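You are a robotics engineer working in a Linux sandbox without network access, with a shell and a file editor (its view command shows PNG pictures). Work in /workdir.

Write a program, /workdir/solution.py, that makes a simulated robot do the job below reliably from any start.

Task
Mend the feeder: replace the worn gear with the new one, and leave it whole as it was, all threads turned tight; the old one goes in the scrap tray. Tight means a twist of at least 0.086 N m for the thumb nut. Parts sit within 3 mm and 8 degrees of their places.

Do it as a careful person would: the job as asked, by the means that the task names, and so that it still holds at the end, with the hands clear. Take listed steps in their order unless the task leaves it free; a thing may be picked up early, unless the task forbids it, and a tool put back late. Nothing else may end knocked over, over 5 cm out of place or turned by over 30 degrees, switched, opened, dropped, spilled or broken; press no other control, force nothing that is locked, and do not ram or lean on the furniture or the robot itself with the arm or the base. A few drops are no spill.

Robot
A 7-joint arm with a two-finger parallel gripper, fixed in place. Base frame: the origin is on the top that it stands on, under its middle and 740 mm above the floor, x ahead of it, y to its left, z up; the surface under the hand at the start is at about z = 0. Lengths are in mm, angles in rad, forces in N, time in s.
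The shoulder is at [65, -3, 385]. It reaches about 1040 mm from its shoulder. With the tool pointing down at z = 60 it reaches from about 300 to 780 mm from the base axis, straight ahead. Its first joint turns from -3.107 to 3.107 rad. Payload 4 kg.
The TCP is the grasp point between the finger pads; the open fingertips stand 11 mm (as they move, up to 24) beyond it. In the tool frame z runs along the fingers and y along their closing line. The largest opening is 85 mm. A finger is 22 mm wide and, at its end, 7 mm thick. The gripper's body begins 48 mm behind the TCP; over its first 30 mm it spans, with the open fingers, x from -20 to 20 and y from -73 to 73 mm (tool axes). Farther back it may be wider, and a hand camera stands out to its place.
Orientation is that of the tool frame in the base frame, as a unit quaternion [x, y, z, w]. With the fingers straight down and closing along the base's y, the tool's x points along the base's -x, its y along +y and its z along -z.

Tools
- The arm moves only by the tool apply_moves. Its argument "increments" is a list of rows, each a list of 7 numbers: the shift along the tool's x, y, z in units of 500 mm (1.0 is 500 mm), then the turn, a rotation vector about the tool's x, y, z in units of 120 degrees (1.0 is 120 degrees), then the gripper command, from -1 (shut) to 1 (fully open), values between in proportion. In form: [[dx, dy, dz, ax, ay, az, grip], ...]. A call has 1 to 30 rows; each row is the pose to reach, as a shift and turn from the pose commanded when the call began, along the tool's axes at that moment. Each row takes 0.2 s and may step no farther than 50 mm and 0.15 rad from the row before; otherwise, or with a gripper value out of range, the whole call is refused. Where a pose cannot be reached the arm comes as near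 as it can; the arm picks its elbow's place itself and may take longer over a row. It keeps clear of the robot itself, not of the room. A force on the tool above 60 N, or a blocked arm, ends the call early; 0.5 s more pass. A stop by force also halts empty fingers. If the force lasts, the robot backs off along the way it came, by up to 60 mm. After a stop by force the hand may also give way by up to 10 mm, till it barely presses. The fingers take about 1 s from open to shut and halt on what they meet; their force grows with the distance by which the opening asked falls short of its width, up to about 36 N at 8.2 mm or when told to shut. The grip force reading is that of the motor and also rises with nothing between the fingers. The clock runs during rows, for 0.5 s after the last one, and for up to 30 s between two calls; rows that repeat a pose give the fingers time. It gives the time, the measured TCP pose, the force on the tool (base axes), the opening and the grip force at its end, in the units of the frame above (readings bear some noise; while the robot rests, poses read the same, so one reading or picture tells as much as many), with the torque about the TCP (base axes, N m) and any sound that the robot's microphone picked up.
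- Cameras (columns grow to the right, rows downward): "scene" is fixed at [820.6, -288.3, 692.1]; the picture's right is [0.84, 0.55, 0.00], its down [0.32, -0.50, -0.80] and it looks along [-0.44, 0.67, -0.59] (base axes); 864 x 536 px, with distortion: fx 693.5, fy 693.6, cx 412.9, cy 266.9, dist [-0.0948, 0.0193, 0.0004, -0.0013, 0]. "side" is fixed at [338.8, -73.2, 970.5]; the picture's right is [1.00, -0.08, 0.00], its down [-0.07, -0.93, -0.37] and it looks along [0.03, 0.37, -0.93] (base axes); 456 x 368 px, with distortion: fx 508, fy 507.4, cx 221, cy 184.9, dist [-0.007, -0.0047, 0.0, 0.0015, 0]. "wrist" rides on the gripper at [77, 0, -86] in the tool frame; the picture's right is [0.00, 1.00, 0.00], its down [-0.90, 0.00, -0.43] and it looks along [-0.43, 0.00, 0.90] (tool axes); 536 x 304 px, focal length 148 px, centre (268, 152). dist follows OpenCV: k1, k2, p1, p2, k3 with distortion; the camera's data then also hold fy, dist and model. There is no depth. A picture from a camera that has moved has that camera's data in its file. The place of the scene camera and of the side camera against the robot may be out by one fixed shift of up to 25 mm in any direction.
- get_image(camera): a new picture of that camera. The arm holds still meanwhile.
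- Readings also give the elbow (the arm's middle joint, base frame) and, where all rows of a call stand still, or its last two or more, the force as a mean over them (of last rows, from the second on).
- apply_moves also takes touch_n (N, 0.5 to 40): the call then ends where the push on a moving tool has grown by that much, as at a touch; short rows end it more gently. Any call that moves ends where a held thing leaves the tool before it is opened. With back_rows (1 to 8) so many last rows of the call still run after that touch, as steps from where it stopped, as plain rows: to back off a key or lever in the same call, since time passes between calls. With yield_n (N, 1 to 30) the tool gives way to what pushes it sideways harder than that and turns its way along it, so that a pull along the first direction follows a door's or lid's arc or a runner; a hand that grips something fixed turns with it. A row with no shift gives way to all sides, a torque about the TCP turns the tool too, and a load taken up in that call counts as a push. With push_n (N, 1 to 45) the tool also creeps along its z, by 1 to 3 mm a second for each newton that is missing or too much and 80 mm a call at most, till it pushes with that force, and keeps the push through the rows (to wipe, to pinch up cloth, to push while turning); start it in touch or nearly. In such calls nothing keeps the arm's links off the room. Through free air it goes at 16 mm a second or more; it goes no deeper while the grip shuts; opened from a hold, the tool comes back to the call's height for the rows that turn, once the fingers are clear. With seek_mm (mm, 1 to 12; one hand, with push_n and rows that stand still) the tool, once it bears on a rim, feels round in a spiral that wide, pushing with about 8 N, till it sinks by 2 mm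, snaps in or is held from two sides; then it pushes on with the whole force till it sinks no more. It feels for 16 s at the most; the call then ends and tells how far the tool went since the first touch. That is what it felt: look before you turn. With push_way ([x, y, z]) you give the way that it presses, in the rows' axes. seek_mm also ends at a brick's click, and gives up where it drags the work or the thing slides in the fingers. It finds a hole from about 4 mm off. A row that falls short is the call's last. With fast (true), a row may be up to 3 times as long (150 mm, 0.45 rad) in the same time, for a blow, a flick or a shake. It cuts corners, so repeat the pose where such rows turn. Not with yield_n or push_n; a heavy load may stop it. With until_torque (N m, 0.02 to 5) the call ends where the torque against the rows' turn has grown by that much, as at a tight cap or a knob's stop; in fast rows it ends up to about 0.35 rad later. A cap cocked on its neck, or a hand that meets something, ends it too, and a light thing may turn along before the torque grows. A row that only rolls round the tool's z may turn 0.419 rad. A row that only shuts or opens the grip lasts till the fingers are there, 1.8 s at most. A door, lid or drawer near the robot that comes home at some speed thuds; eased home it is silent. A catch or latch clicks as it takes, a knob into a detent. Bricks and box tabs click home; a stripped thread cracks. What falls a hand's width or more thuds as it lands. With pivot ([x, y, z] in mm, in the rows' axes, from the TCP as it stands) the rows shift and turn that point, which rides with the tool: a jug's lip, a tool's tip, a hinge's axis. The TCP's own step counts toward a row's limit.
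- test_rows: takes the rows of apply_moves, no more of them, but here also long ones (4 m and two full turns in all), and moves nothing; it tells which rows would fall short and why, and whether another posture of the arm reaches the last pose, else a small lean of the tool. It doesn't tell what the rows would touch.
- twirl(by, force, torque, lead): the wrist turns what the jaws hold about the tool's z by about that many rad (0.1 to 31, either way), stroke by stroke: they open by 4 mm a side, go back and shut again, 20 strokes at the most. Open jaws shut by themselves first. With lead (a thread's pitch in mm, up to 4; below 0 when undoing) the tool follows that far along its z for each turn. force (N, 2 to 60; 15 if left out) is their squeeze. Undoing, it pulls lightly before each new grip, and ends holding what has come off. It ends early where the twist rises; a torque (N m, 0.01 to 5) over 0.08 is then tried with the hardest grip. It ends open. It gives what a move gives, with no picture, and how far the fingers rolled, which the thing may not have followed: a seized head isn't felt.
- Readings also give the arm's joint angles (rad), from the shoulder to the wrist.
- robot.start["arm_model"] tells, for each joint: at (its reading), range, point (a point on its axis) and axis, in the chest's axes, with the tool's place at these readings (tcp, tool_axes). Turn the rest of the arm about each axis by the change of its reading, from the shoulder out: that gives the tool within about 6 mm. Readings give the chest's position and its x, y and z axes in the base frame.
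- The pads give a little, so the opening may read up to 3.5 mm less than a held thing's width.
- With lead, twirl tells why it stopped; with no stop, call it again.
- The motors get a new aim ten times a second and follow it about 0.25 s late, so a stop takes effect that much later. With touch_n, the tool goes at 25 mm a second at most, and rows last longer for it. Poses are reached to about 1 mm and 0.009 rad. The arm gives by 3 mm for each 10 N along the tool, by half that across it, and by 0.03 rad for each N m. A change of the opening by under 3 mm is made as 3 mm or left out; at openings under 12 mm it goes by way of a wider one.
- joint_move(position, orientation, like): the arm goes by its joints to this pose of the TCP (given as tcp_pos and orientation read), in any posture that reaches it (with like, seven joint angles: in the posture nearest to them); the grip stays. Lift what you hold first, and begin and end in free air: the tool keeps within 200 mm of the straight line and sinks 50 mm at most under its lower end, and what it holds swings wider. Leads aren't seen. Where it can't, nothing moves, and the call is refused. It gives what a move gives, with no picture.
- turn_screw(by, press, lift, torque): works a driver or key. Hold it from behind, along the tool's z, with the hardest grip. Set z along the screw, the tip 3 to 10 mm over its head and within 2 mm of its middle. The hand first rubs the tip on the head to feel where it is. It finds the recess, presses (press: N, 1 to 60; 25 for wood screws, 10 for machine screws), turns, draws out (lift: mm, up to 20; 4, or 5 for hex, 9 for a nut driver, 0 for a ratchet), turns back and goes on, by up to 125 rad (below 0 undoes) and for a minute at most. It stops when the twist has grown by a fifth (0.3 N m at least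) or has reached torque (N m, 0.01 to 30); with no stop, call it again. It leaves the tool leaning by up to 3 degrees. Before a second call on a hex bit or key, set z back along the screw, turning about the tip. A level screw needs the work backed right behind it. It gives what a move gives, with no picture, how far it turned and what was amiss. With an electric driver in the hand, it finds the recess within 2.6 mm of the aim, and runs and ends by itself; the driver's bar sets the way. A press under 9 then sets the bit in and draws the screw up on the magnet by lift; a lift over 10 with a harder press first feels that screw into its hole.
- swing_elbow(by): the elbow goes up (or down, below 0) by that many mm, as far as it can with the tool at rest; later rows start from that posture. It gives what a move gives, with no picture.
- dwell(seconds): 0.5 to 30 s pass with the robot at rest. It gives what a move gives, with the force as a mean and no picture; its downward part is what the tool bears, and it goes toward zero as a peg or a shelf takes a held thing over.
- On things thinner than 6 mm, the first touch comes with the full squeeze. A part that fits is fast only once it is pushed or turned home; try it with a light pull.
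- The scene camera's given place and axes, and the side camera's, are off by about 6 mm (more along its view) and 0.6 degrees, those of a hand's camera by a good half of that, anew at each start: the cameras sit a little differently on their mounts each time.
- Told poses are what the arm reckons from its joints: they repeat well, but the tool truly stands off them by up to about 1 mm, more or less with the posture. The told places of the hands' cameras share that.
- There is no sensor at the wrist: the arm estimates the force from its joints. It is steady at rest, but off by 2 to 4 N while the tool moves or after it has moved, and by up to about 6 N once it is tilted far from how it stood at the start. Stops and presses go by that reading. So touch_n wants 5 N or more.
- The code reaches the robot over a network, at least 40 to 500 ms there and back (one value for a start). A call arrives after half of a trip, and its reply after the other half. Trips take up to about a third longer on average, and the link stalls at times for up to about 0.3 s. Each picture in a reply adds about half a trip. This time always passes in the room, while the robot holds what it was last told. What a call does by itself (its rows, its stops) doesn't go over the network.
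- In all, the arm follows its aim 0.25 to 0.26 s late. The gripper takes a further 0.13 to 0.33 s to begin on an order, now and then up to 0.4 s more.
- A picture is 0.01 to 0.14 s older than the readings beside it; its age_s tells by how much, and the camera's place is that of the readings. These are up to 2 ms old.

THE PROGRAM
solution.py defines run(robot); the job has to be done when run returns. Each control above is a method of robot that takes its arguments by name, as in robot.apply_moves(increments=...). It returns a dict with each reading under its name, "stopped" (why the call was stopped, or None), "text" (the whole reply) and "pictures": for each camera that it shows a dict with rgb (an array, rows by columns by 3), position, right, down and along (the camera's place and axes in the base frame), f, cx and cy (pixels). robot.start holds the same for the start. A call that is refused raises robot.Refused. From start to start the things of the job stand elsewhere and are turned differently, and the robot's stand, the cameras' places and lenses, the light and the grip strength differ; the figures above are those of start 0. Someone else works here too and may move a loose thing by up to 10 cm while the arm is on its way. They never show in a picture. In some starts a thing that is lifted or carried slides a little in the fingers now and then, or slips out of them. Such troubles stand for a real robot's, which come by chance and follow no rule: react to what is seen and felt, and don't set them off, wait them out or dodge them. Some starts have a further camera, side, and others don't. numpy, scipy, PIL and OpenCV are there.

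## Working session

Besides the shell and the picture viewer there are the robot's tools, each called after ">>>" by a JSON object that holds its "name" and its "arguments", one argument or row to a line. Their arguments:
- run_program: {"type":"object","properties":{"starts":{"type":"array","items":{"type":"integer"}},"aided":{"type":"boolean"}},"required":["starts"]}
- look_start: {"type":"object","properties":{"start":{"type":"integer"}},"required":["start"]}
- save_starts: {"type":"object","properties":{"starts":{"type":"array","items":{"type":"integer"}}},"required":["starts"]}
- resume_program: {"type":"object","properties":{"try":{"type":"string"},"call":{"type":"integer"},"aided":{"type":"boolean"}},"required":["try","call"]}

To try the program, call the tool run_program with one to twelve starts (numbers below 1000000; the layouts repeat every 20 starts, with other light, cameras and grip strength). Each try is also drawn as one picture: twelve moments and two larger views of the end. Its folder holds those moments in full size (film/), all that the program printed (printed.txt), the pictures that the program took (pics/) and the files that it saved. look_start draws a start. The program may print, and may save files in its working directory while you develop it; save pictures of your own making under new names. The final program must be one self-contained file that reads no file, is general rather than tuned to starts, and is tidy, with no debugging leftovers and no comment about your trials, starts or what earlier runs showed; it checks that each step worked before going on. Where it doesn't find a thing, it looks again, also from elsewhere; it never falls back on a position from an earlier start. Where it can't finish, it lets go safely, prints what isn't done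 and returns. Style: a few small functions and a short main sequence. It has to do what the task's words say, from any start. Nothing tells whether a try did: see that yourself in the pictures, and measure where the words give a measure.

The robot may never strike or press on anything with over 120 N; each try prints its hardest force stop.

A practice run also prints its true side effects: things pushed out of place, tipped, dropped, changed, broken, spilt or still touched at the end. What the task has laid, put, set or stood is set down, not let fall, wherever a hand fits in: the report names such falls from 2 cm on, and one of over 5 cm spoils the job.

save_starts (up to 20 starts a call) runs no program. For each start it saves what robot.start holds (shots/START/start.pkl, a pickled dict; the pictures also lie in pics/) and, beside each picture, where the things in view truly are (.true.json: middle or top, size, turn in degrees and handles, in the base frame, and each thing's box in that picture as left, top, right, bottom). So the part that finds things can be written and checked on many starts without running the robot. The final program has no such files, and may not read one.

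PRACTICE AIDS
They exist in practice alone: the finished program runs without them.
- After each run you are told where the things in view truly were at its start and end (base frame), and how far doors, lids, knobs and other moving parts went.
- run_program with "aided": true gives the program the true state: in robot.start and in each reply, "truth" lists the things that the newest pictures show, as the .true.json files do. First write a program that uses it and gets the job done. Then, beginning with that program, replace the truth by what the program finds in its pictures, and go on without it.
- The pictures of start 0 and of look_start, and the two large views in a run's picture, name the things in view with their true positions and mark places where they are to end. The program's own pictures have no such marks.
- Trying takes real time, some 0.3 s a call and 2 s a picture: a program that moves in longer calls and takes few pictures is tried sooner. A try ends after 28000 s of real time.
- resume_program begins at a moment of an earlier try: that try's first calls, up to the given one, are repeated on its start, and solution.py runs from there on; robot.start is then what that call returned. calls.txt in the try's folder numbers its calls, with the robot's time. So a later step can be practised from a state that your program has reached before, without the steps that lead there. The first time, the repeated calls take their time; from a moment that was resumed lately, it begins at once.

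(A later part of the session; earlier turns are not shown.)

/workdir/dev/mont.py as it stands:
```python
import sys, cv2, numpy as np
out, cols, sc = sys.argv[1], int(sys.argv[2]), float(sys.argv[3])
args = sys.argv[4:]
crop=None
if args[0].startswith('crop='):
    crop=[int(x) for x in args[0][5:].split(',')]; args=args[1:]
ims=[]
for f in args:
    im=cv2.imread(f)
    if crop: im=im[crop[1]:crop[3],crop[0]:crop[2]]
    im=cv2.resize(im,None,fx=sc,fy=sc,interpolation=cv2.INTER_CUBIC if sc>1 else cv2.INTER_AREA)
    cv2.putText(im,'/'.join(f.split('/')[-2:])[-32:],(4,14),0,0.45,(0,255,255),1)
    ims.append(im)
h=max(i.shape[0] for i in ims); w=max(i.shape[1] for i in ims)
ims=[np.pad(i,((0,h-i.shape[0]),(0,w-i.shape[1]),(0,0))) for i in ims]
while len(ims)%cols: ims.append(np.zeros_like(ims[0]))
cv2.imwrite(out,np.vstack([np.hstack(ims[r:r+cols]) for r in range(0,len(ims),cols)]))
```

```bash
cd /workdir && cat > dev/base.py <<'E'
import numpy as np, cv2, pickle, time
from scipy.spatial.transform import Rotation as Rot
np.set_printoptions(precision=2, suppress=True, linewidth=200)

def down(phi):
    c, s = np.cos(phi), np.sin(phi)
    return np.array([[c, s, 0], [s, -c, 0], [0, 0, -1.0]])

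class Arm:
    def __init__(self, robot):
        self.r = robot
        self.last = robot.start
        self.grip = float(np.clip(self.last['grip_width'] / 42.5 - 1, -1, 1))
    @property
    def p(self): return np.array(self.last['tcp_pos'], float)
    @property
    def R(self): return Rot.from_quat(self.last['orientation']).as_matrix()
    def note(self, rep, tag=''):
        self.last = rep
        R = self.R
        std = {'stopped','text','clock','tcp_pos','orientation','contact_force','wrist_torque','grip_width','finger_force','joint angles','elbow',"joints allow a turn about the tool's z of",'chest position','chest axes','truth','pictures'}
        print(tag, 't', rep['clock'], 'p', rep['tcp_pos'], 'phi %.1f tilt' % np.degrees(np.arctan2(R[1,0],R[0,0])), np.degrees(R[:2,2]).round(1), 'F', rep['contact_force'], 'T', rep['wrist_torque'], 'w', rep['grip_width'], rep['finger_force'], 'j7', rep['joint angles'][6], 'STOP '+str(rep['stopped']) if rep['stopped'] else '', {k:v for k,v in rep.items() if k not in std} or '')
        return rep
    def move(self, p=None, R=None, width=None, step=40, hold=0, tag='move', **kw):
        p = self.p if p is None else np.asarray(p, float)
        R = self.R if R is None else R
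        if width is not None:
            self.grip = width / 42.5 - 1
        while True:
            d = self.R.T @ (p - self.p)
            a = Rot.from_matrix(self.R.T @ R).as_rotvec()
            n = max(1, int(np.ceil(max(np.linalg.norm(d) / step, np.linalg.norm(a) / 0.14))))
            k = min(n, 30 - hold)
            rows = [[*(d * i / n / 500), *(a * i / n / np.radians(120)), self.grip] for i in range(1, k + 1)]
            rows += [rows[-1]] * hold
            rep = self.note(self.r.apply_moves(increments=[[float(x) for x in r] for r in rows], **kw), tag)
            if rep['stopped'] or k == n:
                return rep
    def still(self, width=None, n=1, tag='still', **kw):
        if width is not None:
            self.grip = width / 42.5 - 1
        return self.note(self.r.apply_moves(increments=[[0,0,0,0,0,0,self.grip]]*n, **kw), tag)
    def fine(self, p, R, tol=0.2):
        for i in range(4):
            self.move(p, R, tag='fine')
            if np.linalg.norm(self.p - p) < tol and Rot.from_matrix(self.R.T @ R).magnitude() < 0.004: break
    def snap(self, name, cam='wrist'):
        rep = self.r.get_image(camera=cam)
        pic = rep['pictures'][cam]
        pickle.dump(dict(rep, state={k:v for k,v in self.last.items() if k!='pictures'}), open(f'{name}.pkl', 'wb'))
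        cv2.imwrite(f'{name}.png', pic['rgb'][..., ::-1])
        return rep

def things(rep, name):
    t = rep['truth']
    return [x for x in t if x['name'] == name]
def tell(rep):
    for x in rep['truth']:
        if x['name'] not in ('leaflet','scrap tray'): print('   TRUE', x['name'], x['centre'], x['yaw'], x['tilt'], x['foot_top_z'])
E
cat > dev/e2.py <<'E'
def run(robot):
    A = Arm(robot)
    f = np.array([460, 300, 0.])
    H = -np.pi/2
    p = f + [0, -60, 360]
    az = np.arctan2(p[1], p[0])
    A.note(robot.joint_move(position=list(p), orientation=list(Rot.from_matrix(down(H)).as_quat()), like=[az, .5, 0, 1.5, 0, 1.1, H - az]), 'joint')
    print(A.last['text'])
    A.snap('b0')
    for i, phi in enumerate([-110, -50, 10, 70, 130]):
        ph = np.radians(phi)
        A.fine(f + [-35*np.cos(ph), -35*np.sin(ph), 140], down(ph)); A.snap(f'c{i}')
    A.move(f + [0, 0, 160], down(0))
    A.move(f + [0, -150, 160], down(H))
    for w in (85, 50, 40, 25, 17, 11, 0):
        A.move(f + [0, -150, 35], down(H))
        A.still(w)
        A.move(f + [0, -150, 0], touch_n=5, step=2, tag='touch')
        A.note(robot.dwell(seconds=0.5), 'dwell')
    A.move(f + [0, -150, 160], down(H))
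    A.still(30)
    n = f + [-15.5, -15.5, 0]
    A.fine(n + [0, 0, 140], down(H))
    A.fine(n + [0, 0, 117], down(H))
    tell(A.snap('d0'))
    A.still(0)
    A.note(robot.dwell(seconds=0.5), 'dwell')
    tell(A.snap('d1'))
    A.still(26)
    rep = A.note(robot.twirl(by=-12.0, lead=-0.5), 'twirl'); print(rep['text'])
    tell(A.snap('d2'))
    rep = A.note(robot.twirl(by=-31.0, lead=-0.5), 'twirl'); print(rep['text'])
    tell(A.snap('d3'))
E
cat dev/base.py dev/e2.py > solution.py
```

```text
(no output)
```

>>> {"name": "run_program", "arguments": {
  "starts": [0],
  "aided": true
}}

```text
start 0: the program ran to its end; ended at 255 s after 76 calls; force stops 0; side effects: none; picture: runs/003_start0/film.png
truly, at the start (base frame, mm): new gear middle [573.0, 242.0, 8.0], turned 66.0 degrees; cooling fan middle [460.0, 300.0, 81.0], turned 0.0 degrees; thumb nut middle [476.0, 315.0, 98.0], turned 0.0 degrees; thumb nut middle [445.0, 284.0, 98.0], turned 0.0 degrees; scrap tray top [625.0, 380.0, 4.0], turned 165.0 degrees; leaflet middle [252.0, 514.0, 133.0], turned -6.0 degrees
truly, at the end (base frame, mm): new gear middle [573.0, 242.0, 8.0], turned 66.0 degrees; cooling fan middle [460.0, 300.0, 81.0], turned 0.0 degrees; thumb nut middle [476.0, 315.0, 98.0], turned 0.0 degrees; thumb nut middle [445.0, 284.0, 101.0], turned 157.0 degrees; scrap tray top [625.0, 380.0, 4.0], turned 165.0 degrees; scrap tray middle [625.0, 380.0, 13.0], turned 165.0 degrees; leaflet middle [252.0, 514.0, 133.0], turned -6.0 degrees
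 t 114.4 p [444.9, 284.4, 117.0] phi -89.8 tilt [0.1 0.1] F [1.8, -0.5, -0.4] T [0.31, 0.03, -0.19] w 17.1 35.2 j7 -2.142  {'mean force': [0.96, -0.14, -0.38]}
dwell t 115.8 p [444.9, 284.4, 116.9] phi -89.8 tilt [0.1 0.1] F [2.5, 0.1, -0.5] T [0.18, -0.03, -0.16] w 17.1 36.2 j7 -2.142  {'mean force': [2.23, -0.2, -0.38]}
   TRUE new gear [573.0, 242.0, 8.0] 66.0 0 [0.0, 15.0]
   TRUE cooling fan [460.0, 300.0, 80.0] 0.0 0 [70.0, 91.0]
   TRUE thumb nut [476.0, 315.0, 98.0] 0.0 0 [91.0, 105.0]
   TRUE thumb nut [445.0, 284.0, 98.0] 0.0 0 [91.0, 105.0]
still t 118.0 p [443.6, 284.4, 116.9] phi -89.8 tilt [0.1 0.1] F [0.0, -0.3, -0.7] T [0.2, -0.06, -0.03] w 25.9 0.0 j7 -2.143  {'mean force': [0.9, -0.26, -0.74]}
twirl t 177.6 p [445.1, 285.0, 118.2] phi 57.2 tilt [0.3 0.4] F [0.5, -0.1, -0.1] T [0.05, 0.03, 0.06] w 25.9 0.0 j7 0.038  {'mean force': [0.47, -0.11, -0.27], 'fingers rolled': -12.008, 'strokes': 5}
clock: 177.6
tcp_pos: [445.1, 285.0, 118.2]
orientation: [0.878, 0.479, 0.004, -0.002]
contact_force: [0.5, -0.1, -0.1]
mean force: [0.47, -0.11, -0.27]
wrist_torque: [0.05, 0.03, 0.06]
grip_width: 25.9
finger_force: 0.0
joint angles: [0.428, 0.812, -0.319, 1.74, 0.382, 0.644, 0.038]
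elbow: [339.0, 120.8, 676.1]
chest position: [0.0, -0.0, 384.8]
chest axes: [[1.0, 0.0, 0.0], [0.0, 1.0, 0.0], [0.0, 0.0, 1.0]]
fingers rolled: -12.008
strokes: 5
   TRUE new gear [573.0, 242.0, 8.0] 66.0 0 [0.0, 15.0]
   TRUE cooling fan [460.0, 300.0, 81.0] 0.0 0 [70.0, 91.0]
   TRUE thumb nut [476.0, 315.0, 98.0] 0.0 0 [91.0, 105.0]
   TRUE thumb nut [445.0, 284.0, 99.0] -33.0 0 [92.0, 106.0]
twirl t 254.0 p [445.4, 285.2, 118.4] phi -113.1 tilt [-0.5  0.2] F [0.0, -0.3, -0.3] T [0.05, 0.06, -0.08] w 25.9 0.1 j7 2.848  {'mean force': [-0.03, -0.31, -0.3], 'fingers rolled': -15.882, 'strokes': 6}
clock: 254.0
tcp_pos: [445.4, 285.2, 118.4]
orientation: [-0.551, 0.834, 0.004, -0.003]
contact_force: [0.0, -0.3, -0.3]
mean force: [-0.03, -0.31, -0.3]
wrist_torque: [0.05, 0.06, -0.08]
grip_width: 25.9
finger_force: 0.1
joint angles: [0.073, 1.061, -0.984, 1.709, 1.038, 0.99, 2.848]
elbow: [423.7, 18.1, 595.0]
chest position: [0.0, -0.0, 384.8]
chest axes: [[1.0, 0.0, 0.0], [0.0, 1.0, 0.0], [0.0, 0.0, 1.0]]
fingers rolled: -15.882
strokes: 6
   TRUE new gear [573.0, 242.0, 8.0] 66.0 0 [0.0, 15.0]
   TRUE cooling fan [460.0, 300.0, 81.0] 0.0 0 [70.0, 91.0]
   TRUE thumb nut [476.0, 315.0, 98.0] 0.0 0 [91.0, 105.0]
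   TRUE thumb nut [445.0, 284.0, 101.0] 157.0 0 [94.0, 108.0]
```

```bash
cd /workdir; cat runs/$(ls runs | tail -1)/printed.txt | cut -c1-260
```

```text
joint t 12.7 p [459.9, 240.2, 359.8] phi -89.8 tilt [0.1 0.2] F [-1.2, 0.3, 0.3] T [-0.02, -0.11, -0.09] w 85.0 0.0 j7 -2.077  
clock: 12.7
tcp_pos: [459.9, 240.2, 359.8]
orientation: [0.708, -0.706, -0.001, -0.002]
contact_force: [-1.2, 0.3, 0.3]
wrist_torque: [-0.02, -0.11, -0.09]
grip_width: 85.0
finger_force: 0.0
joint angles: [0.585, 0.41, 0.07, 1.491, -0.031, 1.241, -2.077]
elbow: [203.1, 88.0, 770.9]
chest position: [0.0, -0.0, 384.8]
chest axes: [[1.0, 0.0, 0.0], [0.0, 1.0, 0.0], [0.0, 0.0, 1.0]]
fine t 16.1 p [472.1, 331.6, 140.3] phi -109.9 tilt [-0.2 -0.3] F [0.0, 0.2, -0.3] T [0.09, 0.0, -0.08] w 85.0 0.1 j7 -2.496  
fine t 17.2 p [472.5, 333.2, 140.3] phi -110.0 tilt [0.3 0. ] F [-0.3, -0.3, -0.1] T [0.04, -0.01, -0.08] w 85.0 0.0 j7 -2.498  
fine t 19.0 p [471.4, 332.4, 138.9] phi -110.0 tilt [0.3 0. ] F [0.1, 0.1, 0.8] T [0.13, -0.02, 0.07] w 85.0 0.0 j7 -2.496  
fine t 20.1 p [472.0, 333.1, 140.2] phi -110.5 tilt [-0.2 -0.3] F [0.1, -0.2, 0.1] T [0.16, 0.16, -0.27] w 85.0 0.2 j7 -2.503  
fine t 23.2 p [437.6, 326.8, 140.6] phi -49.7 tilt [0.1 0.5] F [0.2, 0.0, -0.8] T [0.0, 0.14, -0.09] w 85.0 0.0 j7 -1.712  
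fine t 24.2 p [437.4, 327.0, 139.3] phi -50.3 tilt [-0.1 -0.3] F [-0.9, -0.1, -0.4] T [0.01, -0.15, -0.11] w 85.0 0.1 j7 -1.726  
fine t 25.4 p [437.4, 327.2, 139.5] phi -49.8 tilt [-0.4  0.2] F [-0.6, -0.1, -0.8] T [-0.13, 0.1, -0.17] w 85.0 0.0 j7 -1.71  
fine t 26.5 p [438.0, 326.0, 140.4] phi -49.8 tilt [0.3 0. ] F [-0.9, 0.1, -1.0] T [0.13, -0.01, -0.11] w 85.0 0.0 j7 -1.719  
fine t 29.5 p [425.2, 294.2, 140.4] phi 9.8 tilt [ 0.1 -0.2] F [1.1, 1.1, -1.0] T [-0.11, 0.22, -0.12] w 85.0 0.1 j7 -0.915  
fine t 30.6 p [425.1, 293.9, 140.3] phi 9.9 tilt [-0.1  0.3] F [1.1, 0.9, -1.0] T [0.01, 0.37, 0.05] w 85.0 0.0 j7 -0.904  
fine t 31.7 p [425.6, 293.6, 139.3] phi 10.3 tilt [ 0.1 -0.2] F [0.6, 0.9, -0.9] T [-0.16, 0.09, -0.09] w 85.0 0.0 j7 -0.906  
fine t 32.8 p [425.7, 293.6, 140.6] phi 9.8 tilt [ 0.1 -0.2] F [0.5, 0.4, -1.2] T [-0.03, 0.07, 0.02] w 85.0 0.0 j7 -0.913  
fine t 36.0 p [448.1, 267.9, 139.7] phi 70.0 tilt [-0.2  0.1] F [-0.9, 1.2, -0.6] T [-0.09, -0.07, -0.05] w 85.0 0.0 j7 0.002  
fine t 37.2 p [447.8, 266.6, 139.5] phi 70.0 tilt [-0.3  0.2] F [0.1, 1.5, -0.6] T [-0.17, 0.2, -0.14] w 85.0 0.1 j7 0.0  
fine t 38.2 p [448.2, 267.3, 140.2] phi 70.0 tilt [0.4 0. ] F [0.3, 0.2, -1.2] T [-0.03, 0.05, -0.14] w 85.0 0.1 j7 -0.014  
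fine t 39.2 p [448.3, 267.4, 140.4] phi 70.0 tilt [ 0.1 -0.2] F [0.2, 0.0, -1.0] T [-0.06, 0.26, -0.04] w 85.0 0.0 j7 -0.007  
fine t 42.2 p [482.3, 272.6, 139.4] phi 129.9 tilt [-0.1  0. ] F [-0.8, 0.2, -0.1] T [0.01, -0.1, -0.07] w 85.0 0.0 j7 0.96  
fine t 43.3 p [482.9, 273.5, 140.4] phi 129.8 tilt [-0.1  0. ] F [-1.1, 0.0, -0.5] T [0.08, -0.22, -0.12] w 85.0 0.0 j7 0.96  
fine t 44.3 p [482.0, 272.5, 139.1] phi 130.3 tilt [-0.1  0. ] F [-0.4, 0.5, 0.0] T [-0.2, 0.04, -0.15] w 85.0 0.0 j7 0.965  
fine t 45.5 p [482.8, 274.0, 140.4] phi 129.8 tilt [-0.2 -0.1] F [-0.5, 0.2, -0.2] T [0.05, 0.01, -0.1] w 85.0 0.0 j7 0.96  
move t 50.2 p [459.1, 300.1, 159.9] phi 0.2 tilt [ 0.3 -0.1] F [-0.5, -0.3, -0.8] T [0.24, -0.02, 0.02] w 85.0 0.0 j7 -0.99  
move t 53.5 p [460.4, 149.2, 159.9] phi -90.2 tilt [-0.2  0.2] F [0.4, 1.1, -0.9] T [-0.08, 0.34, 0.1] w 85.0 0.0 j7 -1.957  
move t 55.2 p [460.0, 150.7, 34.9] phi -90.2 tilt [-0.2  0.2] F [-0.8, 0.1, 1.1] T [0.02, -0.17, -0.17] w 85.0 0.0 j7 -1.939  
still t 56.2 p [459.5, 150.4, 34.8] phi -90.2 tilt [-0.2  0.2] F [-0.6, 0.3, 1.2] T [0.02, -0.13, -0.11] w 85.0 0.0 j7 -1.939  {'mean force': [-0.66, 0.33, 1.29]}
touch t 60.0 p [460.7, 149.9, 11.5] phi -90.2 tilt [-0.1  0.1] F [-1.1, 0.9, 2.8] T [-0.1, 0.04, 0.12] w 85.0 0.2 j7 -1.932 STOP stopped in row 15: the force on the tool changed by as much as was asked; the commanded pose now lies on the row's line, as far alo
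dwell t 61.4 p [460.9, 149.9, 11.5] phi -90.2 tilt [-0.2  0.2] F [-0.8, 0.9, 2.4] T [-0.1, 0.06, 0.11] w 85.0 0.2 j7 -1.932  {'mean force': [-0.88, 0.9, 2.45]}
move t 62.5 p [459.5, 150.4, 34.6] phi -89.8 tilt [ 0.2 -0.2] F [0.7, 0.1, -0.2] T [0.13, 0.06, -0.17] w 85.0 0.1 j7 -1.93  
still t 64.3 p [459.0, 150.2, 34.6] phi -89.7 tilt [ 0.2 -0.3] F [0.6, 0.3, -0.1] T [0.19, 0.06, -0.1] w 50.4 0.0 j7 -1.93  {'mean force': [0.61, 0.19, -0.05]}
touch t 67.0 p [459.8, 150.5, 21.3] phi -89.7 tilt [ 0.2 -0.2] F [0.2, 0.5, 2.6] T [0.04, 0.22, -0.1] w 50.4 0.1 j7 -1.925 STOP stopped in row 9: the force on the tool changed by as much as was asked; the commanded pose now lies on the row's line, as far along
dwell t 68.4 p [459.8, 150.5, 21.3] phi -89.7 tilt [ 0.2 -0.3] F [0.4, 0.5, 2.4] T [0.03, 0.23, -0.1] w 50.4 0.5 j7 -1.925  {'mean force': [0.27, 0.44, 2.41]}
move t 69.5 p [459.7, 149.3, 35.4] phi -90.2 tilt [-0.2  0.2] F [0.1, 0.3, -0.2] T [0.1, 0.0, -0.16] w 50.4 0.1 j7 -1.918  
still t 70.9 p [460.0, 149.4, 35.2] phi -90.2 tilt [-0.2  0.2] F [0.1, 0.3, -0.3] T [0.11, -0.02, -0.17] w 40.2 0.0 j7 -1.918  {'mean force': [0.13, 0.27, -0.37]}
touch t 73.4 p [459.9, 149.9, 22.8] phi -90.2 tilt [-0.1  0.1] F [-0.9, -0.1, 2.1] T [0.07, -0.23, -0.02] w 40.2 0.1 j7 -1.916 STOP stopped in row 8: the force on the tool changed by as much as was asked; the commanded pose now lies on the row's line, as far a
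dwell t 74.8 p [459.9, 150.0, 22.9] phi -90.2 tilt [-0.2  0.2] F [-0.7, -0.1, 1.7] T [0.08, -0.22, 0.0] w 40.2 0.0 j7 -1.916  {'mean force': [-0.69, -0.15, 1.76]}
move t 75.8 p [459.6, 149.9, 34.6] phi -90.2 tilt [-0.2  0.2] F [-0.5, 0.3, -1.7] T [0.05, -0.19, -0.13] w 40.2 0.1 j7 -1.913  
still t 77.3 p [459.9, 150.1, 34.7] phi -90.2 tilt [ 0.2 -0.2] F [-0.7, 0.5, -1.0] T [0.07, 0.0, 0.1] w 25.2 0.0 j7 -1.922  {'mean force': [-0.6, 0.34, -1.14]}
touch t 79.6 p [460.0, 150.3, 24.3] phi -90.2 tilt [ 0.2 -0.2] F [-0.3, -0.6, 1.9] T [0.23, -0.04, 0.13] w 25.2 0.0 j7 -1.918 STOP stopped in row 7: the force on the tool changed by as much as was asked; the commanded pose now lies on the row's line, as far al
dwell t 80.9 p [460.1, 150.3, 24.4] phi -90.2 tilt [ 0.2 -0.2] F [-0.3, -0.7, 1.5] T [0.23, -0.06, 0.12] w 25.2 0.5 j7 -1.918  {'mean force': [-0.29, -0.67, 1.62]}
move t 82.0 p [459.0, 149.7, 34.7] phi -89.7 tilt [-0.1  0.2] F [-0.3, -0.3, -1.2] T [0.24, -0.05, -0.15] w 25.2 0.0 j7 -1.902  
still t 83.3 p [459.8, 149.3, 34.5] phi -89.7 tilt [-0.1  0.2] F [-0.4, -0.2, -1.1] T [0.06, -0.07, -0.04] w 17.1 0.0 j7 -1.902  {'mean force': [-0.33, -0.23, -1.14]}
touch t 85.7 p [460.3, 149.5, 24.7] phi -89.7 tilt [-0.1  0.2] F [0.0, -0.2, 1.2] T [0.09, -0.1, 0.07] w 17.1 0.1 j7 -1.899 STOP stopped in row 8: the force on the tool changed by as much as was asked; the commanded pose now lies on the row's line, as far alon
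dwell t 87.0 p [460.3, 149.5, 24.7] phi -89.7 tilt [-0.1  0.2] F [-0.2, -0.1, 1.0] T [0.09, -0.12, 0.07] w 17.1 0.0 j7 -1.899  {'mean force': [-0.1, -0.21, 1.02]}
move t 88.0 p [459.5, 150.4, 34.8] phi -90.3 tilt [0.  0.2] F [0.5, -0.9, -2.3] T [0.26, 0.06, -0.08] w 17.1 0.0 j7 -1.904  
still t 89.3 p [459.8, 150.5, 34.9] phi -90.2 tilt [-0.1  0.2] F [0.4, -0.8, -2.1] T [0.25, 0.05, -0.08] w 11.2 0.0 j7 -1.904  {'mean force': [0.45, -0.8, -2.09]}
touch t 91.5 p [459.9, 150.6, 24.8] phi -90.3 tilt [-0.1  0.2] F [-0.1, -0.3, 1.0] T [-0.02, 0.12, 0.02] w 11.2 0.0 j7 -1.901 STOP stopped in row 7: the force on the tool changed by as much as was asked; the commanded pose now lies on the row's line, as far al
dwell t 92.9 p [460.0, 150.7, 24.8] phi -90.2 tilt [-0.1  0.2] F [0.1, -0.4, 0.6] T [0.0, 0.11, 0.03] w 11.2 0.1 j7 -1.901  {'mean force': [0.1, -0.3, 0.7]}
move t 94.0 p [459.2, 149.1, 34.9] phi -90.2 tilt [ 0.2 -0.2] F [0.7, -0.1, -1.3] T [-0.01, 0.14, 0.01] w 11.2 0.1 j7 -1.904  
still t 95.5 p [459.6, 149.4, 35.0] phi -90.2 tilt [ 0.2 -0.2] F [0.8, -0.1, -1.3] T [-0.01, 0.14, 0.0] w 0.0 26.3 j7 -1.904  {'mean force': [0.75, -0.04, -1.34]}
touch t 97.8 p [460.0, 149.5, 24.4] phi -90.2 tilt [ 0.2 -0.2] F [0.6, -0.3, 1.9] T [-0.02, 0.21, -0.02] w 0.0 26.0 j7 -1.901 STOP stopped in row 7: the force on the tool changed by as much as was asked; the commanded pose now lies on the row's line, as far al
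dwell t 99.1 p [460.1, 149.5, 24.4] phi -90.2 tilt [ 0.2 -0.2] F [0.7, -0.2, 1.5] T [0.0, 0.18, -0.03] w 0.0 26.0 j7 -1.901  {'mean force': [0.79, -0.2, 1.46]}
move t 101.0 p [460.2, 150.1, 160.5] phi -89.7 tilt [-0.2 -0. ] F [0.1, 0.8, -1.2] T [-0.22, -0.08, -0.03] w 0.0 25.9 j7 -1.876  
still t 102.9 p [460.1, 150.1, 160.0] phi -89.7 tilt [-0.2 -0. ] F [-0.2, 0.7, -1.3] T [-0.21, -0.12, -0.02] w 30.1 0.1 j7 -1.876  {'mean force': [-0.13, 0.72, -1.28]}
fine t 104.6 p [445.0, 284.4, 139.3] phi -90.3 tilt [-0.  -0.2] F [-0.8, -0.3, -0.1] T [0.21, -0.27, -0.12] w 30.1 0.0 j7 -2.155  
fine t 105.7 p [444.9, 284.7, 140.9] phi -89.8 tilt [0.1 0.1] F [-0.6, 0.0, -0.4] T [0.19, -0.05, -0.04] w 30.1 0.1 j7 -2.149  
fine t 106.8 p [443.9, 284.0, 139.9] phi -89.8 tilt [0.1 0.1] F [-0.5, 0.4, 0.1] T [-0.02, 0.09, -0.14] w 30.1 0.0 j7 -2.149  
fine t 107.8 p [444.8, 284.7, 140.0] phi -90.3 tilt [0.1 0.1] F [-1.1, 0.1, -0.2] T [0.04, -0.06, -0.2] w 30.1 0.1 j7 -2.154  
fine t 108.9 p [444.2, 284.4, 116.7] phi -89.8 tilt [-0.4 -0.2] F [0.0, -0.1, 0.0] T [0.1, 0.05, -0.08] w 30.1 0.0 j7 -2.142  
fine t 109.9 p [444.7, 284.7, 116.9] phi -89.8 tilt [ 0. -0.] F [-0.5, 0.0, 0.0] T [0.15, -0.09, -0.09] w 30.1 0.1 j7 -2.142  
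fine t 111.0 p [445.0, 284.8, 117.1] phi -90.3 tilt [ 0.1 -0.1] F [-0.5, 0.0, -0.2] T [0.02, 0.01, -0.03] w 30.1 0.1 j7 -2.149  
fine t 112.1 p [444.0, 284.2, 116.9] phi -89.8 tilt [0.1 0.1] F [0.2, -0.1, -0.3] T [0.1, 0.09, -0.07] w 30.1 0.0 j7 -2.142  
   TRUE new gear [573.0, 242.0, 8.0] 66.0 0 [0.0, 15.0]
   TRUE cooling fan [460.0, 300.0, 81.0] 0.0 0 [70.0, 91.0]
   TRUE thumb nut [476.0, 315.0, 98.0] 0.0 0 [91.0, 105.0]
   TRUE thumb nut [445.0, 284.0, 98.0] 0.0 0 [91.0, 105.0]
still t 114.4 p [444.9, 284.4, 117.0] phi -89.8 tilt [0.1 0.1] F [1.8, -0.5, -0.4] T [0.31, 0.03, -0.19] w 17.1 35.2 j7 -2.142  {'mean force': [0.96, -0.14, -0.38]}
dwell t 115.8 p [444.9, 284.4, 116.9] phi -89.8 tilt [0.1 0.1] F [2.5, 0.1, -0.5] T [0.18, -0.03, -0.16] w 17.1 36.2 j7 -2.142  {'mean force': [2.23, -0.2, -0.38]}
   TRUE new gear [573.0, 242.0, 8.0] 66.0 0 [0.0, 15.0]
   TRUE cooling fan [460.0, 300.0, 80.0] 0.0 0 [70.0, 91.0]
   TRUE thumb nut [476.0, 315.0, 98.0] 0.0 0 [91.0, 105.0]
   TRUE thumb nut [445.0, 284.0, 98.0] 0.0 0 [91.0, 105.0]
still t 118.0 p [443.6, 284.4, 116.9] phi -89.8 tilt [0.1 0.1] F [0.0, -0.3, -0.7] T [0.2, -0.06, -0.03] w 25.9 0.0 j7 -2.143  {'mean force': [0.9, -0.26, -0.74]}
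twirl t 177.6 p [445.1, 285.0, 118.2] phi 57.2 tilt [0.3 0.4] F [0.5, -0.1, -0.1] T [0.05, 0.03, 0.06] w 25.9 0.0 j7 0.038  {'mean force': [0.47, -0.11, -0.27], 'fingers rolled': -12.008, 'strokes': 5}
clock: 177.6
tcp_pos: [445.1, 285.0, 118.2]
orientation: [0.878, 0.479, 0.004, -0.002]
contact_force: [0.5, -0.1, -0.1]
mean force: [0.47, -0.11, -0.27]
wrist_torque: [0.05, 0.03, 0.06]
grip_width: 25.9
finger_force: 0.0
joint angles: [0.428, 0.812, -0.319, 1.74, 0.382, 0.644, 0.038]
elbow: [339.0, 120.8, 676.1]
chest position: [0.0, -0.0, 384.8]
chest axes: [[1.0, 0.0, 0.0], [0.0, 1.0, 0.0], [0.0, 0.0, 1.0]]
fingers rolled: -12.008
strokes: 5
   TRUE new gear [573.0, 242.0, 8.0] 66.0 0 [0.0, 15.0]
   TRUE cooling fan [460.0, 300.0, 81.0] 0.0 0 [70.0, 91.0]
   TRUE thumb nut [476.0, 315.0, 98.0] 0.0 0 [91.0, 105.0]
   TRUE thumb nut [445.0, 284.0, 99.0] -33.0 0 [92.0, 106.0]
twirl t 254.0 p [445.4, 285.2, 118.4] phi -113.1 tilt [-0.5  0.2] F [0.0, -0.3, -0.3] T [0.05, 0.06, -0.08] w 25.9 0.1 j7 2.848  {'mean force': [-0.03, -0.31, -0.3], 'fingers rolled': -15.882, 'strokes': 6}
clock: 254.0
tcp_pos: [445.4, 285.2, 118.4]
orientation: [-0.551, 0.834, 0.004, -0.003]
contact_force: [0.0, -0.3, -0.3]
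mean force: [-0.03, -0.31, -0.3]
wrist_torque: [0.05, 0.06, -0.08]
grip_width: 25.9
finger_force: 0.1
joint angles: [0.073, 1.061, -0.984, 1.709, 1.038, 0.99, 2.848]
elbow: [423.7, 18.1, 595.0]
chest position: [0.0, -0.0, 384.8]
chest axes: [[1.0, 0.0, 0.0], [0.0, 1.0, 0.0], [0.0, 0.0, 1.0]]
fingers rolled: -15.882
strokes: 6
   TRUE new gear [573.0, 242.0, 8.0] 66.0 0 [0.0, 15.0]
   TRUE cooling fan [460.0, 300.0, 81.0] 0.0 0 [70.0, 91.0]
   TRUE thumb nut [476.0, 315.0, 98.0] 0.0 0 [91.0, 105.0]
   TRUE thumb nut [445.0, 284.0, 101.0] 157.0 0 [94.0, 108.0]
```

```bash
cd /workdir && sed -i 's/,.truth.,.pictures.}/,"truth","pictures","mean force"}/' dev/base.py && cat > dev/e3.py <<'E'
def run(robot):
    A = Arm(robot)
    for i in range(5):
        rep = A.note(robot.twirl(by=-31.0, lead=-0.7), 'twirl'); print(rep['joint angles'], rep['elbow'], rep['text'][-100:].replace('\n','|'))
        tell(A.snap(f'd{i}'))
        if rep['finger_force'] > 3: break
    A.snap('s', 'scene')
E
cat dev/base.py dev/e3.py > solution.py; tail -5 runs/003_start0/calls.txt
```

```text
72 118.0 s apply_moves
73 177.6 s twirl
74 177.9 s get_image
75 254.0 s twirl
76 254.4 s get_image
```

>>> {"name": "resume_program", "arguments": {
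  "try": "003_start0",
  "call": 75,
  "aided": true
}}

```text
start 0: the program ran to its end; ended at 323 s after 3 calls; force stops 0; side effects: ex nut1 is still touched; picture: runs/004_start0/film.png
truly, at the start (base frame, mm): new gear middle [573.0, 242.0, 8.0], turned 66.0 degrees; cooling fan middle [460.0, 300.0, 81.0], turned 0.0 degrees; thumb nut middle [476.0, 315.0, 98.0], turned 0.0 degrees; thumb nut middle [445.0, 284.0, 98.0], turned 0.0 degrees; scrap tray top [625.0, 380.0, 4.0], turned 165.0 degrees; leaflet middle [252.0, 514.0, 133.0], turned -6.0 degrees
truly, at the end (base frame, mm): new gear middle [573.0, 242.0, 8.0], turned 66.0 degrees; cooling fan middle [460.0, 300.0, 81.0], turned 0.0 degrees; thumb nut middle [476.0, 315.0, 98.0], turned 0.0 degrees; thumb nut middle [444.0, 284.0, 108.0], turned 156.0 degrees; scrap tray top [625.0, 380.0, 4.0], turned 165.0 degrees; scrap tray middle [625.0, 380.0, 13.0], turned 165.0 degrees; leaflet middle [252.0, 514.0, 133.0], turned -6.0 degrees
twirl t 321.6 p [444.9, 284.5, 125.0] phi -113.3 tilt [-0.6 -0.5] F [0.9, 1.3, -1.9] T [-0.05, 0.15, 0.02] w 17.1 35.1 j7 2.862 STOP it has come off its thread and is still held {'fingers rolled': -12.566, 'strokes': 5}
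[0.087, 1.04, -0.97, 1.7, 1.007, 1.002, 2.862] [420.1, 23.0, 601.9]  0.0, 1.0]]|fingers rolled: -12.566|strokes: 5|stopped: it has come off its thread and is still held
   TRUE new gear [573.0, 242.0, 8.0] 66.0 0 [0.0, 15.0]
   TRUE cooling fan [460.0, 300.0, 81.0] 0.0 0 [70.0, 91.0]
   TRUE thumb nut [476.0, 315.0, 98.0] 0.0 0 [91.0, 105.0]
   TRUE thumb nut [444.0, 284.0, 108.0] 156.0 1 [101.0, 115.0]
```

```bash
cd /workdir && cat > dev/e4.py <<'E'
def posture(A, p, phi):
    az = np.arctan2(p[1], p[0])
    A.note(A.r.joint_move(position=list(map(float,p)), orientation=list(Rot.from_matrix(down(phi)).as_quat()), like=[az, .6, 0, 1.6, 0, 0.9, phi - az]), 'joint')
    print(A.last['joint angles'])
def run(robot):
    A = Arm(robot); A.grip=-1
    f = np.array([460, 300, 0.]); H=-np.pi/2
    A.move(A.p+[0,0,30], step=10)
    tell(A.snap('e0'))
    A.move(f+[0,-60,220], down(H))
    posture(A, f+[0,-60,220], H)
    A.move(f+[-60,-150,40], down(H))
    A.move(f+[-60,-150,10], down(H), touch_n=5, step=2, tag='touch')
    A.still(32)
    A.move(A.p+[0,0,120]); tell(A.snap('e1'))
    A.move(f+[0,-60,150], down(H))
    A.move(f+[0,50,135], down(H)); A.snap('e2')
    n = f + [15.5, 15.5, 0]
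    A.move(n + [0, 0, 140], down(0))
    A.move(n + [0, 0, 117], down(0))
    for i in range(6):
        rep = A.note(robot.twirl(by=-31.0, lead=-0.7), 'twirl'); print(rep['joint angles'], rep['elbow'])
        if rep['finger_force'] > 3: break
    A.grip=-1
    A.move(A.p+[0,0,30], step=10)
    A.move(f+[0,-60,220], down(H))
    posture(A, f+[0,-60,220], H)
    A.move(f+[0,-150,40], down(H))
    A.move(f+[0,-150,10], down(H), touch_n=5, step=2, tag='touch')
    A.still(32)
    A.move(A.p+[0,0,120]); tell(A.snap('e3'))
    A.move(f+[0,50,125], down(H), width=60); A.snap('e4')
    A.move(f+[0,0,130], down(H))
    A.move(f+[0,0,102], down(H)); A.snap('e5')
    A.still(0)
    A.snap('e6')
    A.move(A.p+[0,0,40], step=4)
    tell(A.snap('e7'))
    A.move(f+[70,-150,150], down(H))
    A.move(f+[70,-150,45], down(H))
    A.move(f+[70,-150,10], down(H), touch_n=5, step=2, tag='touch')
    A.still(60)
    A.move(A.p+[0,0,120]); tell(A.snap('e8'))
    for i, phi in enumerate([-90, 0, 90]):
        ph = np.radians(phi)
        A.move(f + [-60*np.cos(ph), -60*np.sin(ph), 125], down(ph), width=85)
        A.move(f + [-60*np.cos(ph), -60*np.sin(ph), 80], down(ph)); tell(A.snap(f'g{i}'))
        A.move(f + [-60*np.cos(ph), -60*np.sin(ph), 125], down(ph))
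    A.move(f + [0, -30, 200], down(H))
    A.snap('s', 'scene')
E
cat dev/base.py dev/e4.py > solution.py; tail -3 runs/004_start0/calls.txt
```

```text
76 321.6 s twirl
77 322.0 s get_image
78 322.6 s get_image
```

>>> {"name": "resume_program", "arguments": {
  "try": "004_start0",
  "call": 76,
  "aided": true
}}

```text
start 0: the program ran to its end; ended at 637 s after 54 calls; force stops 0; side effects: none; picture: runs/005_start0/film.png
truly, at the start (base frame, mm): new gear middle [573.0, 242.0, 8.0], turned 66.0 degrees; cooling fan middle [460.0, 300.0, 81.0], turned 0.0 degrees; thumb nut middle [476.0, 315.0, 98.0], turned 0.0 degrees; thumb nut middle [445.0, 284.0, 98.0], turned 0.0 degrees; scrap tray top [625.0, 380.0, 4.0], turned 165.0 degrees; leaflet middle [252.0, 514.0, 133.0], turned -6.0 degrees
truly, at the end (base frame, mm): new gear middle [573.0, 242.0, 8.0], turned 66.0 degrees; cooling fan middle [529.0, 151.0, 11.0], turned 0.0 degrees; thumb nut middle [459.0, 150.0, 7.0], turned 81.0 degrees; thumb nut middle [399.0, 150.0, 7.0], turned 180.0 degrees; worn gear middle [460.0, 300.0, 59.0], turned 0.0 degrees; scrap tray top [625.0, 380.0, 4.0], turned 165.0 degrees; scrap tray middle [625.0, 380.0, 13.0], turned 165.0 degrees; leaflet middle [252.0, 514.0, 133.0], turned -6.0 degrees
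.8 tilt [ 0. -0.] F [1.2, -0.4, -0.3] T [0.05, 0.22, -0.18] w 59.8 0.1 j7 -1.841  
   TRUE new gear [573.0, 242.0, 8.0] 66.0 0 [0.0, 15.0]
   TRUE cooling fan [529.0, 151.0, 11.0] 0.0 0 [0.0, 21.0]
   TRUE thumb nut [459.0, 150.0, 7.0] 81.0 0 [0.0, 14.0]
   TRUE thumb nut [399.0, 150.0, 7.0] 180.0 0 [0.0, 14.0]
   TRUE worn gear [460.0, 300.0, 59.0] 0.0 0 [51.0, 66.0]
move t 613.2 p [461.0, 359.4, 126.5] phi -89.8 tilt [ 0. -0.] F [-0.9, -0.4, -0.7] T [0.19, -0.07, -0.02] w 85.0 0.1 j7 -2.232  
move t 615.2 p [459.7, 360.8, 79.5] phi -90.3 tilt [0.1 0.1] F [1.2, -1.7, 0.8] T [0.3, 0.18, -0.05] w 85.0 0.0 j7 -2.253  
   TRUE new gear [573.0, 242.0, 8.0] 66.0 0 [0.0, 15.0]
   TRUE cooling fan [529.0, 151.0, 11.0] 0.0 0 [0.0, 21.0]
   TRUE thumb nut [459.0, 150.0, 7.0] 81.0 0 [0.0, 14.0]
   TRUE thumb nut [399.0, 150.0, 7.0] 180.0 0 [0.0, 14.0]
   TRUE worn gear [460.0, 300.0, 59.0] 0.0 0 [51.0, 66.0]
move t 617.1 p [459.3, 360.0, 124.9] phi -89.8 tilt [0.2 0. ] F [0.8, -0.8, 0.0] T [0.18, 0.03, -0.18] w 85.0 0.0 j7 -2.244  
move t 620.5 p [400.5, 299.9, 125.5] phi -0.1 tilt [ 0.1 -0. ] F [1.2, 0.1, 0.0] T [0.06, 0.22, -0.2] w 85.0 0.0 j7 -1.084  
move t 621.8 p [399.7, 300.5, 79.7] phi 0.3 tilt [-0.1 -0.1] F [0.5, -0.5, 0.7] T [0.04, 0.11, -0.17] w 85.0 0.1 j7 -1.107  
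   TRUE new gear [573.0, 242.0, 8.0] 66.0 0 [0.0, 15.0]
   TRUE cooling fan [529.0, 151.0, 11.0] 0.0 0 [0.0, 21.0]
   TRUE thumb nut [459.0, 150.0, 7.0] 81.0 0 [0.0, 14.0]
   TRUE thumb nut [399.0, 150.0, 7.0] 180.0 0 [0.0, 14.0]
   TRUE worn gear [460.0, 300.0, 59.0] 0.0 0 [51.0, 66.0]
move t 623.8 p [400.2, 299.2, 124.9] phi -0.2 tilt [-0.  -0.1] F [0.5, -0.1, -0.4] T [0.02, 0.1, -0.26] w 85.0 0.1 j7 -1.096  
move t 627.1 p [460.3, 239.9, 124.9] phi 90.0 tilt [-0.2  0.2] F [-0.2, 0.9, 0.4] T [-0.08, -0.15, -0.07] w 85.0 0.1 j7 0.332  
move t 628.3 p [458.9, 240.5, 79.2] phi 89.8 tilt [-0.2  0.1] F [0.0, -0.4, 2.0] T [0.21, -0.11, -0.1] w 85.0 0.3 j7 0.274  
   TRUE new gear [573.0, 242.0, 8.0] 66.0 0 [0.0, 15.0]
   TRUE cooling fan [529.0, 151.0, 11.0] 0.0 0 [0.0, 21.0]
   TRUE thumb nut [459.0, 150.0, 7.0] 81.0 0 [0.0, 14.0]
   TRUE thumb nut [399.0, 150.0, 7.0] 180.0 0 [0.0, 14.0]
   TRUE worn gear [460.0, 300.0, 59.0] 0.0 0 [51.0, 66.0]
move t 630.3 p [459.8, 239.3, 125.9] phi 90.2 tilt [ 0.2 -0.1] F [0.2, -0.5, -0.7] T [0.06, -0.1, -0.16] w 85.0 0.1 j7 0.318  
move t 636.5 p [459.4, 270.5, 199.3] phi -90.3 tilt [ 0.1 -0.1] F [-0.1, 0.4, 0.7] T [-0.04, -0.03, -0.09] w 85.0 0.1 j7 3.061
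```

```bash
cd /workdir; R=runs/005_start0; grep -v TRUE $R/printed.txt | cut -c1-150 | head -44; python3 dev/mont.py /tmp/m.png 3 3.2 crop=178,50,358,230 $R/{e0,e2,e4,e5,e6,e7,g0,g1,g2}.png
```

```text
move t 323.1 p [445.0, 284.5, 154.8] phi -113.2 tilt [-0.6 -0.5] F [1.2, 1.0, -1.5] T [-0.12, 0.08, -0.28] w 17.1 35.7 j7 2.896  
move t 326.2 p [458.2, 239.9, 220.0] phi -90.2 tilt [ 0.2 -0.2] F [0.0, -0.3, 0.1] T [0.12, 0.17, 0.0] w 17.1 35.6 j7 3.061  
joint t 342.0 p [459.5, 240.0, 220.1] phi -89.9 tilt [0.1 0.1] F [-0.5, -0.7, -1.6] T [0.13, -0.21, -0.1] w 16.8 35.8 j7 -2.096  
[0.55, 0.578, 0.017, 1.716, -0.012, 0.846, -2.096]
move t 344.2 p [399.2, 149.7, 39.7] phi -89.9 tilt [0.1 0.1] F [1.4, 2.1, 0.3] T [-0.37, 0.24, -0.09] w 16.8 36.5 j7 -1.948  
touch t 347.0 p [400.0, 150.1, 24.5] phi -89.9 tilt [0.1 0.1] F [0.8, 0.7, 1.1] T [0.05, 0.24, -0.01] w 16.8 35.6 j7 -1.943 STOP stopped in row 10: th
still t 348.6 p [399.9, 150.0, 24.4] phi -89.9 tilt [0.1 0.1] F [0.7, 0.6, 0.7] T [0.06, 0.25, -0.01] w 31.8 0.0 j7 -1.943  
move t 350.3 p [401.2, 150.4, 144.5] phi -90.3 tilt [-0.1 -0.1] F [-0.7, -0.6, -0.4] T [0.21, 0.0, -0.17] w 31.8 0.0 j7 -1.934  
move t 352.5 p [459.2, 240.4, 149.5] phi -89.9 tilt [-0.2 -0.2] F [0.8, 0.3, -0.4] T [-0.03, 0.16, 0.05] w 31.8 0.0 j7 -2.059  
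move t 354.8 p [460.6, 348.8, 135.5] phi -89.8 tilt [0.2 0.1] F [0.1, -0.2, -0.7] T [0.12, -0.05, 0.04] w 31.8 0.0 j7 -2.234  
move t 359.5 p [475.3, 317.2, 140.7] phi 0.1 tilt [0. 0.] F [0.0, -0.3, 0.0] T [0.1, -0.08, -0.12] w 31.8 0.1 j7 -0.941  
move t 360.7 p [475.1, 315.0, 116.8] phi 0.1 tilt [0. 0.] F [0.1, -0.3, 1.2] T [0.3, -0.09, -0.12] w 31.8 0.1 j7 -0.949  
twirl t 438.6 p [476.3, 316.2, 118.1] phi -120.3 tilt [ 0.4 -0.2] F [0.8, -1.3, 0.4] T [0.25, 0.02, -0.18] w 27.6 0.1 j7 2.793  {'fingers rolled': -16
[0.15, 1.093, -0.949, 1.555, 1.004, 1.037, 2.793] [428.1, 47.9, 583.1]
twirl t 507.4 p [475.9, 315.2, 118.9] phi -120.5 tilt [0.4 0.4] F [0.3, -0.3, -0.2] T [0.09, 0.06, -0.07] w 27.6 0.0 j7 2.806  {'fingers rolled': -12.
[0.155, 1.07, -0.915, 1.567, 0.972, 0.998, 2.806] [423.0, 49.0, 592.0]
twirl t 559.3 p [476.2, 315.5, 124.3] phi -121.0 tilt [0.2 0.5] F [0.4, -0.8, -1.8] T [0.11, 0.05, -0.01] w 17.5 35.3 j7 2.813 STOP it has come off it
[0.152, 1.061, -0.918, 1.56, 0.955, 1.009, 2.813] [422.3, 47.0, 594.0]
move t 561.1 p [476.3, 315.7, 154.9] phi -121.0 tilt [0.2 0.5] F [0.9, -0.2, -1.8] T [0.19, 0.17, -0.26] w 17.5 36.2 j7 2.841  
move t 563.6 p [458.3, 239.9, 220.3] phi -90.3 tilt [ 0.2 -0. ] F [0.6, -0.2, 1.1] T [0.03, 0.28, -0.11] w 17.5 35.7 j7 3.061  
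joint t 579.4 p [460.0, 239.6, 220.0] phi -89.8 tilt [0.2 0. ] F [-0.3, 1.3, -0.5] T [-0.12, -0.02, -0.12] w 17.5 36.2 j7 -2.1  
[0.545, 0.578, 0.01, 1.714, -0.007, 0.848, -2.1]
move t 581.6 p [459.0, 150.4, 39.9] phi -90.3 tilt [-0.1  0.1] F [1.0, -0.4, 1.1] T [0.14, 0.26, -0.04] w 17.5 35.8 j7 -1.908  
touch t 584.5 p [459.9, 150.8, 24.7] phi -90.3 tilt [-0.2  0. ] F [0.4, -0.2, 2.2] T [0.12, 0.08, 0.05] w 17.5 36.0 j7 -1.906 STOP stopped in row 10: 
still t 585.9 p [459.9, 150.9, 24.6] phi -89.8 tilt [-0.2 -0. ] F [0.4, -0.3, 1.7] T [0.08, 0.1, 0.02] w 32.5 0.0 j7 -1.899  
move t 587.7 p [459.3, 150.7, 145.2] phi -89.8 tilt [ 0. -0.] F [1.3, 0.1, -0.7] T [0.05, 0.06, -0.11] w 32.5 0.1 j7 -1.887  
move t 590.4 p [460.6, 349.3, 123.8] phi -89.8 tilt [-0.2 -0.3] F [0.7, -1.7, 0.1] T [0.35, 0.06, -0.07] w 60.5 0.1 j7 -2.22  
move t 592.3 p [459.6, 300.5, 130.6] phi -90.3 tilt [0.2 0.3] F [1.1, 0.5, -0.3] T [0.07, 0.18, -0.27] w 60.5 0.0 j7 -2.166  
move t 593.3 p [460.3, 299.4, 101.5] phi -89.8 tilt [-0.1 -0.1] F [0.8, -0.1, 1.4] T [0.1, 0.01, -0.2] w 60.5 0.1 j7 -2.154  
still t 596.0 p [460.3, 299.5, 101.4] phi -89.8 tilt [-0.1 -0.1] F [0.8, 0.0, 1.2] T [0.04, 0.02, -0.19] w 39.9 34.5 j7 -2.154  
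move t 599.4 p [459.9, 299.6, 141.9] phi -89.8 tilt [-0.1 -0.1] F [1.0, -0.3, -1.3] T [0.21, 0.29, -0.25] w 39.9 34.6 j7 -2.154  
move t 601.8 p [529.6, 149.3, 149.3] phi -90.2 tilt [-0.2  0. ] F [0.9, 1.3, 0.0] T [-0.26, 0.23, -0.1] w 39.9 34.5 j7 -1.847  
move t 603.2 p [530.7, 150.8, 45.6] phi -90.3 tilt [0. 0.] F [0.4, -0.7, 0.4] T [0.26, 0.04, -0.24] w 39.9 35.1 j7 -1.829  
touch t 606.0 p [531.1, 150.9, 31.5] phi -89.7 tilt [-0.1 -0.1] F [0.4, -0.5, 1.9] T [0.11, -0.12, -0.01] w 39.9 34.6 j7 -1.85 STOP stopped in row 9: 
still t 607.6 p [530.6, 150.7, 31.4] phi -89.7 tilt [-0.1 -0.1] F [0.8, -0.4, 1.3] T [0.23, -0.01, -0.05] w 59.8 0.0 j7 -1.85  
move t 609.9 p [529.9, 150.1, 150.6] phi -89.8 tilt [ 0. -0.] F [1.2, -0.4, -0.3] T [0.05, 0.22, -0.18] w 59.8 0.1 j7 -1.841  
move t 613.2 p [461.0, 359.4, 126.5] phi -89.8 tilt [ 0. -0.] F [-0.9, -0.4, -0.7] T [0.19, -0.07, -0.02] w 85.0 0.1 j7 -2.232  
move t 615.2 p [459.7, 360.8, 79.5] phi -90.3 tilt [0.1 0.1] F [1.2, -1.7, 0.8] T [0.3, 0.18, -0.05] w 85.0 0.0 j7 -2.253  
move t 617.1 p [459.3, 360.0, 124.9] phi -89.8 tilt [0.2 0. ] F [0.8, -0.8, 0.0] T [0.18, 0.03, -0.18] w 85.0 0.0 j7 -2.244  
move t 620.5 p [400.5, 299.9, 125.5] phi -0.1 tilt [ 0.1 -0. ] F [1.2, 0.1, 0.0] T [0.06, 0.22, -0.2] w 85.0 0.0 j7 -1.084  
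move t 621.8 p [399.7, 300.5, 79.7] phi 0.3 tilt [-0.1 -0.1] F [0.5, -0.5, 0.7] T [0.04, 0.11, -0.17] w 85.0 0.1 j7 -1.107  
move t 623.8 p [400.2, 299.2, 124.9] phi -0.2 tilt [-0.  -0.1] F [0.5, -0.1, -0.4] T [0.02, 0.1, -0.26] w 85.0 0.1 j7 -1.096  
move t 627.1 p [460.3, 239.9, 124.9] phi 90.0 tilt [-0.2  0.2] F [-0.2, 0.9, 0.4] T [-0.08, -0.15, -0.07] w 85.0 0.1 j7 0.332  
move t 628.3 p [458.9, 240.5, 79.2] phi 89.8 tilt [-0.2  0.1] F [0.0, -0.4, 2.0] T [0.21, -0.11, -0.1] w 85.0 0.3 j7 0.274  
```

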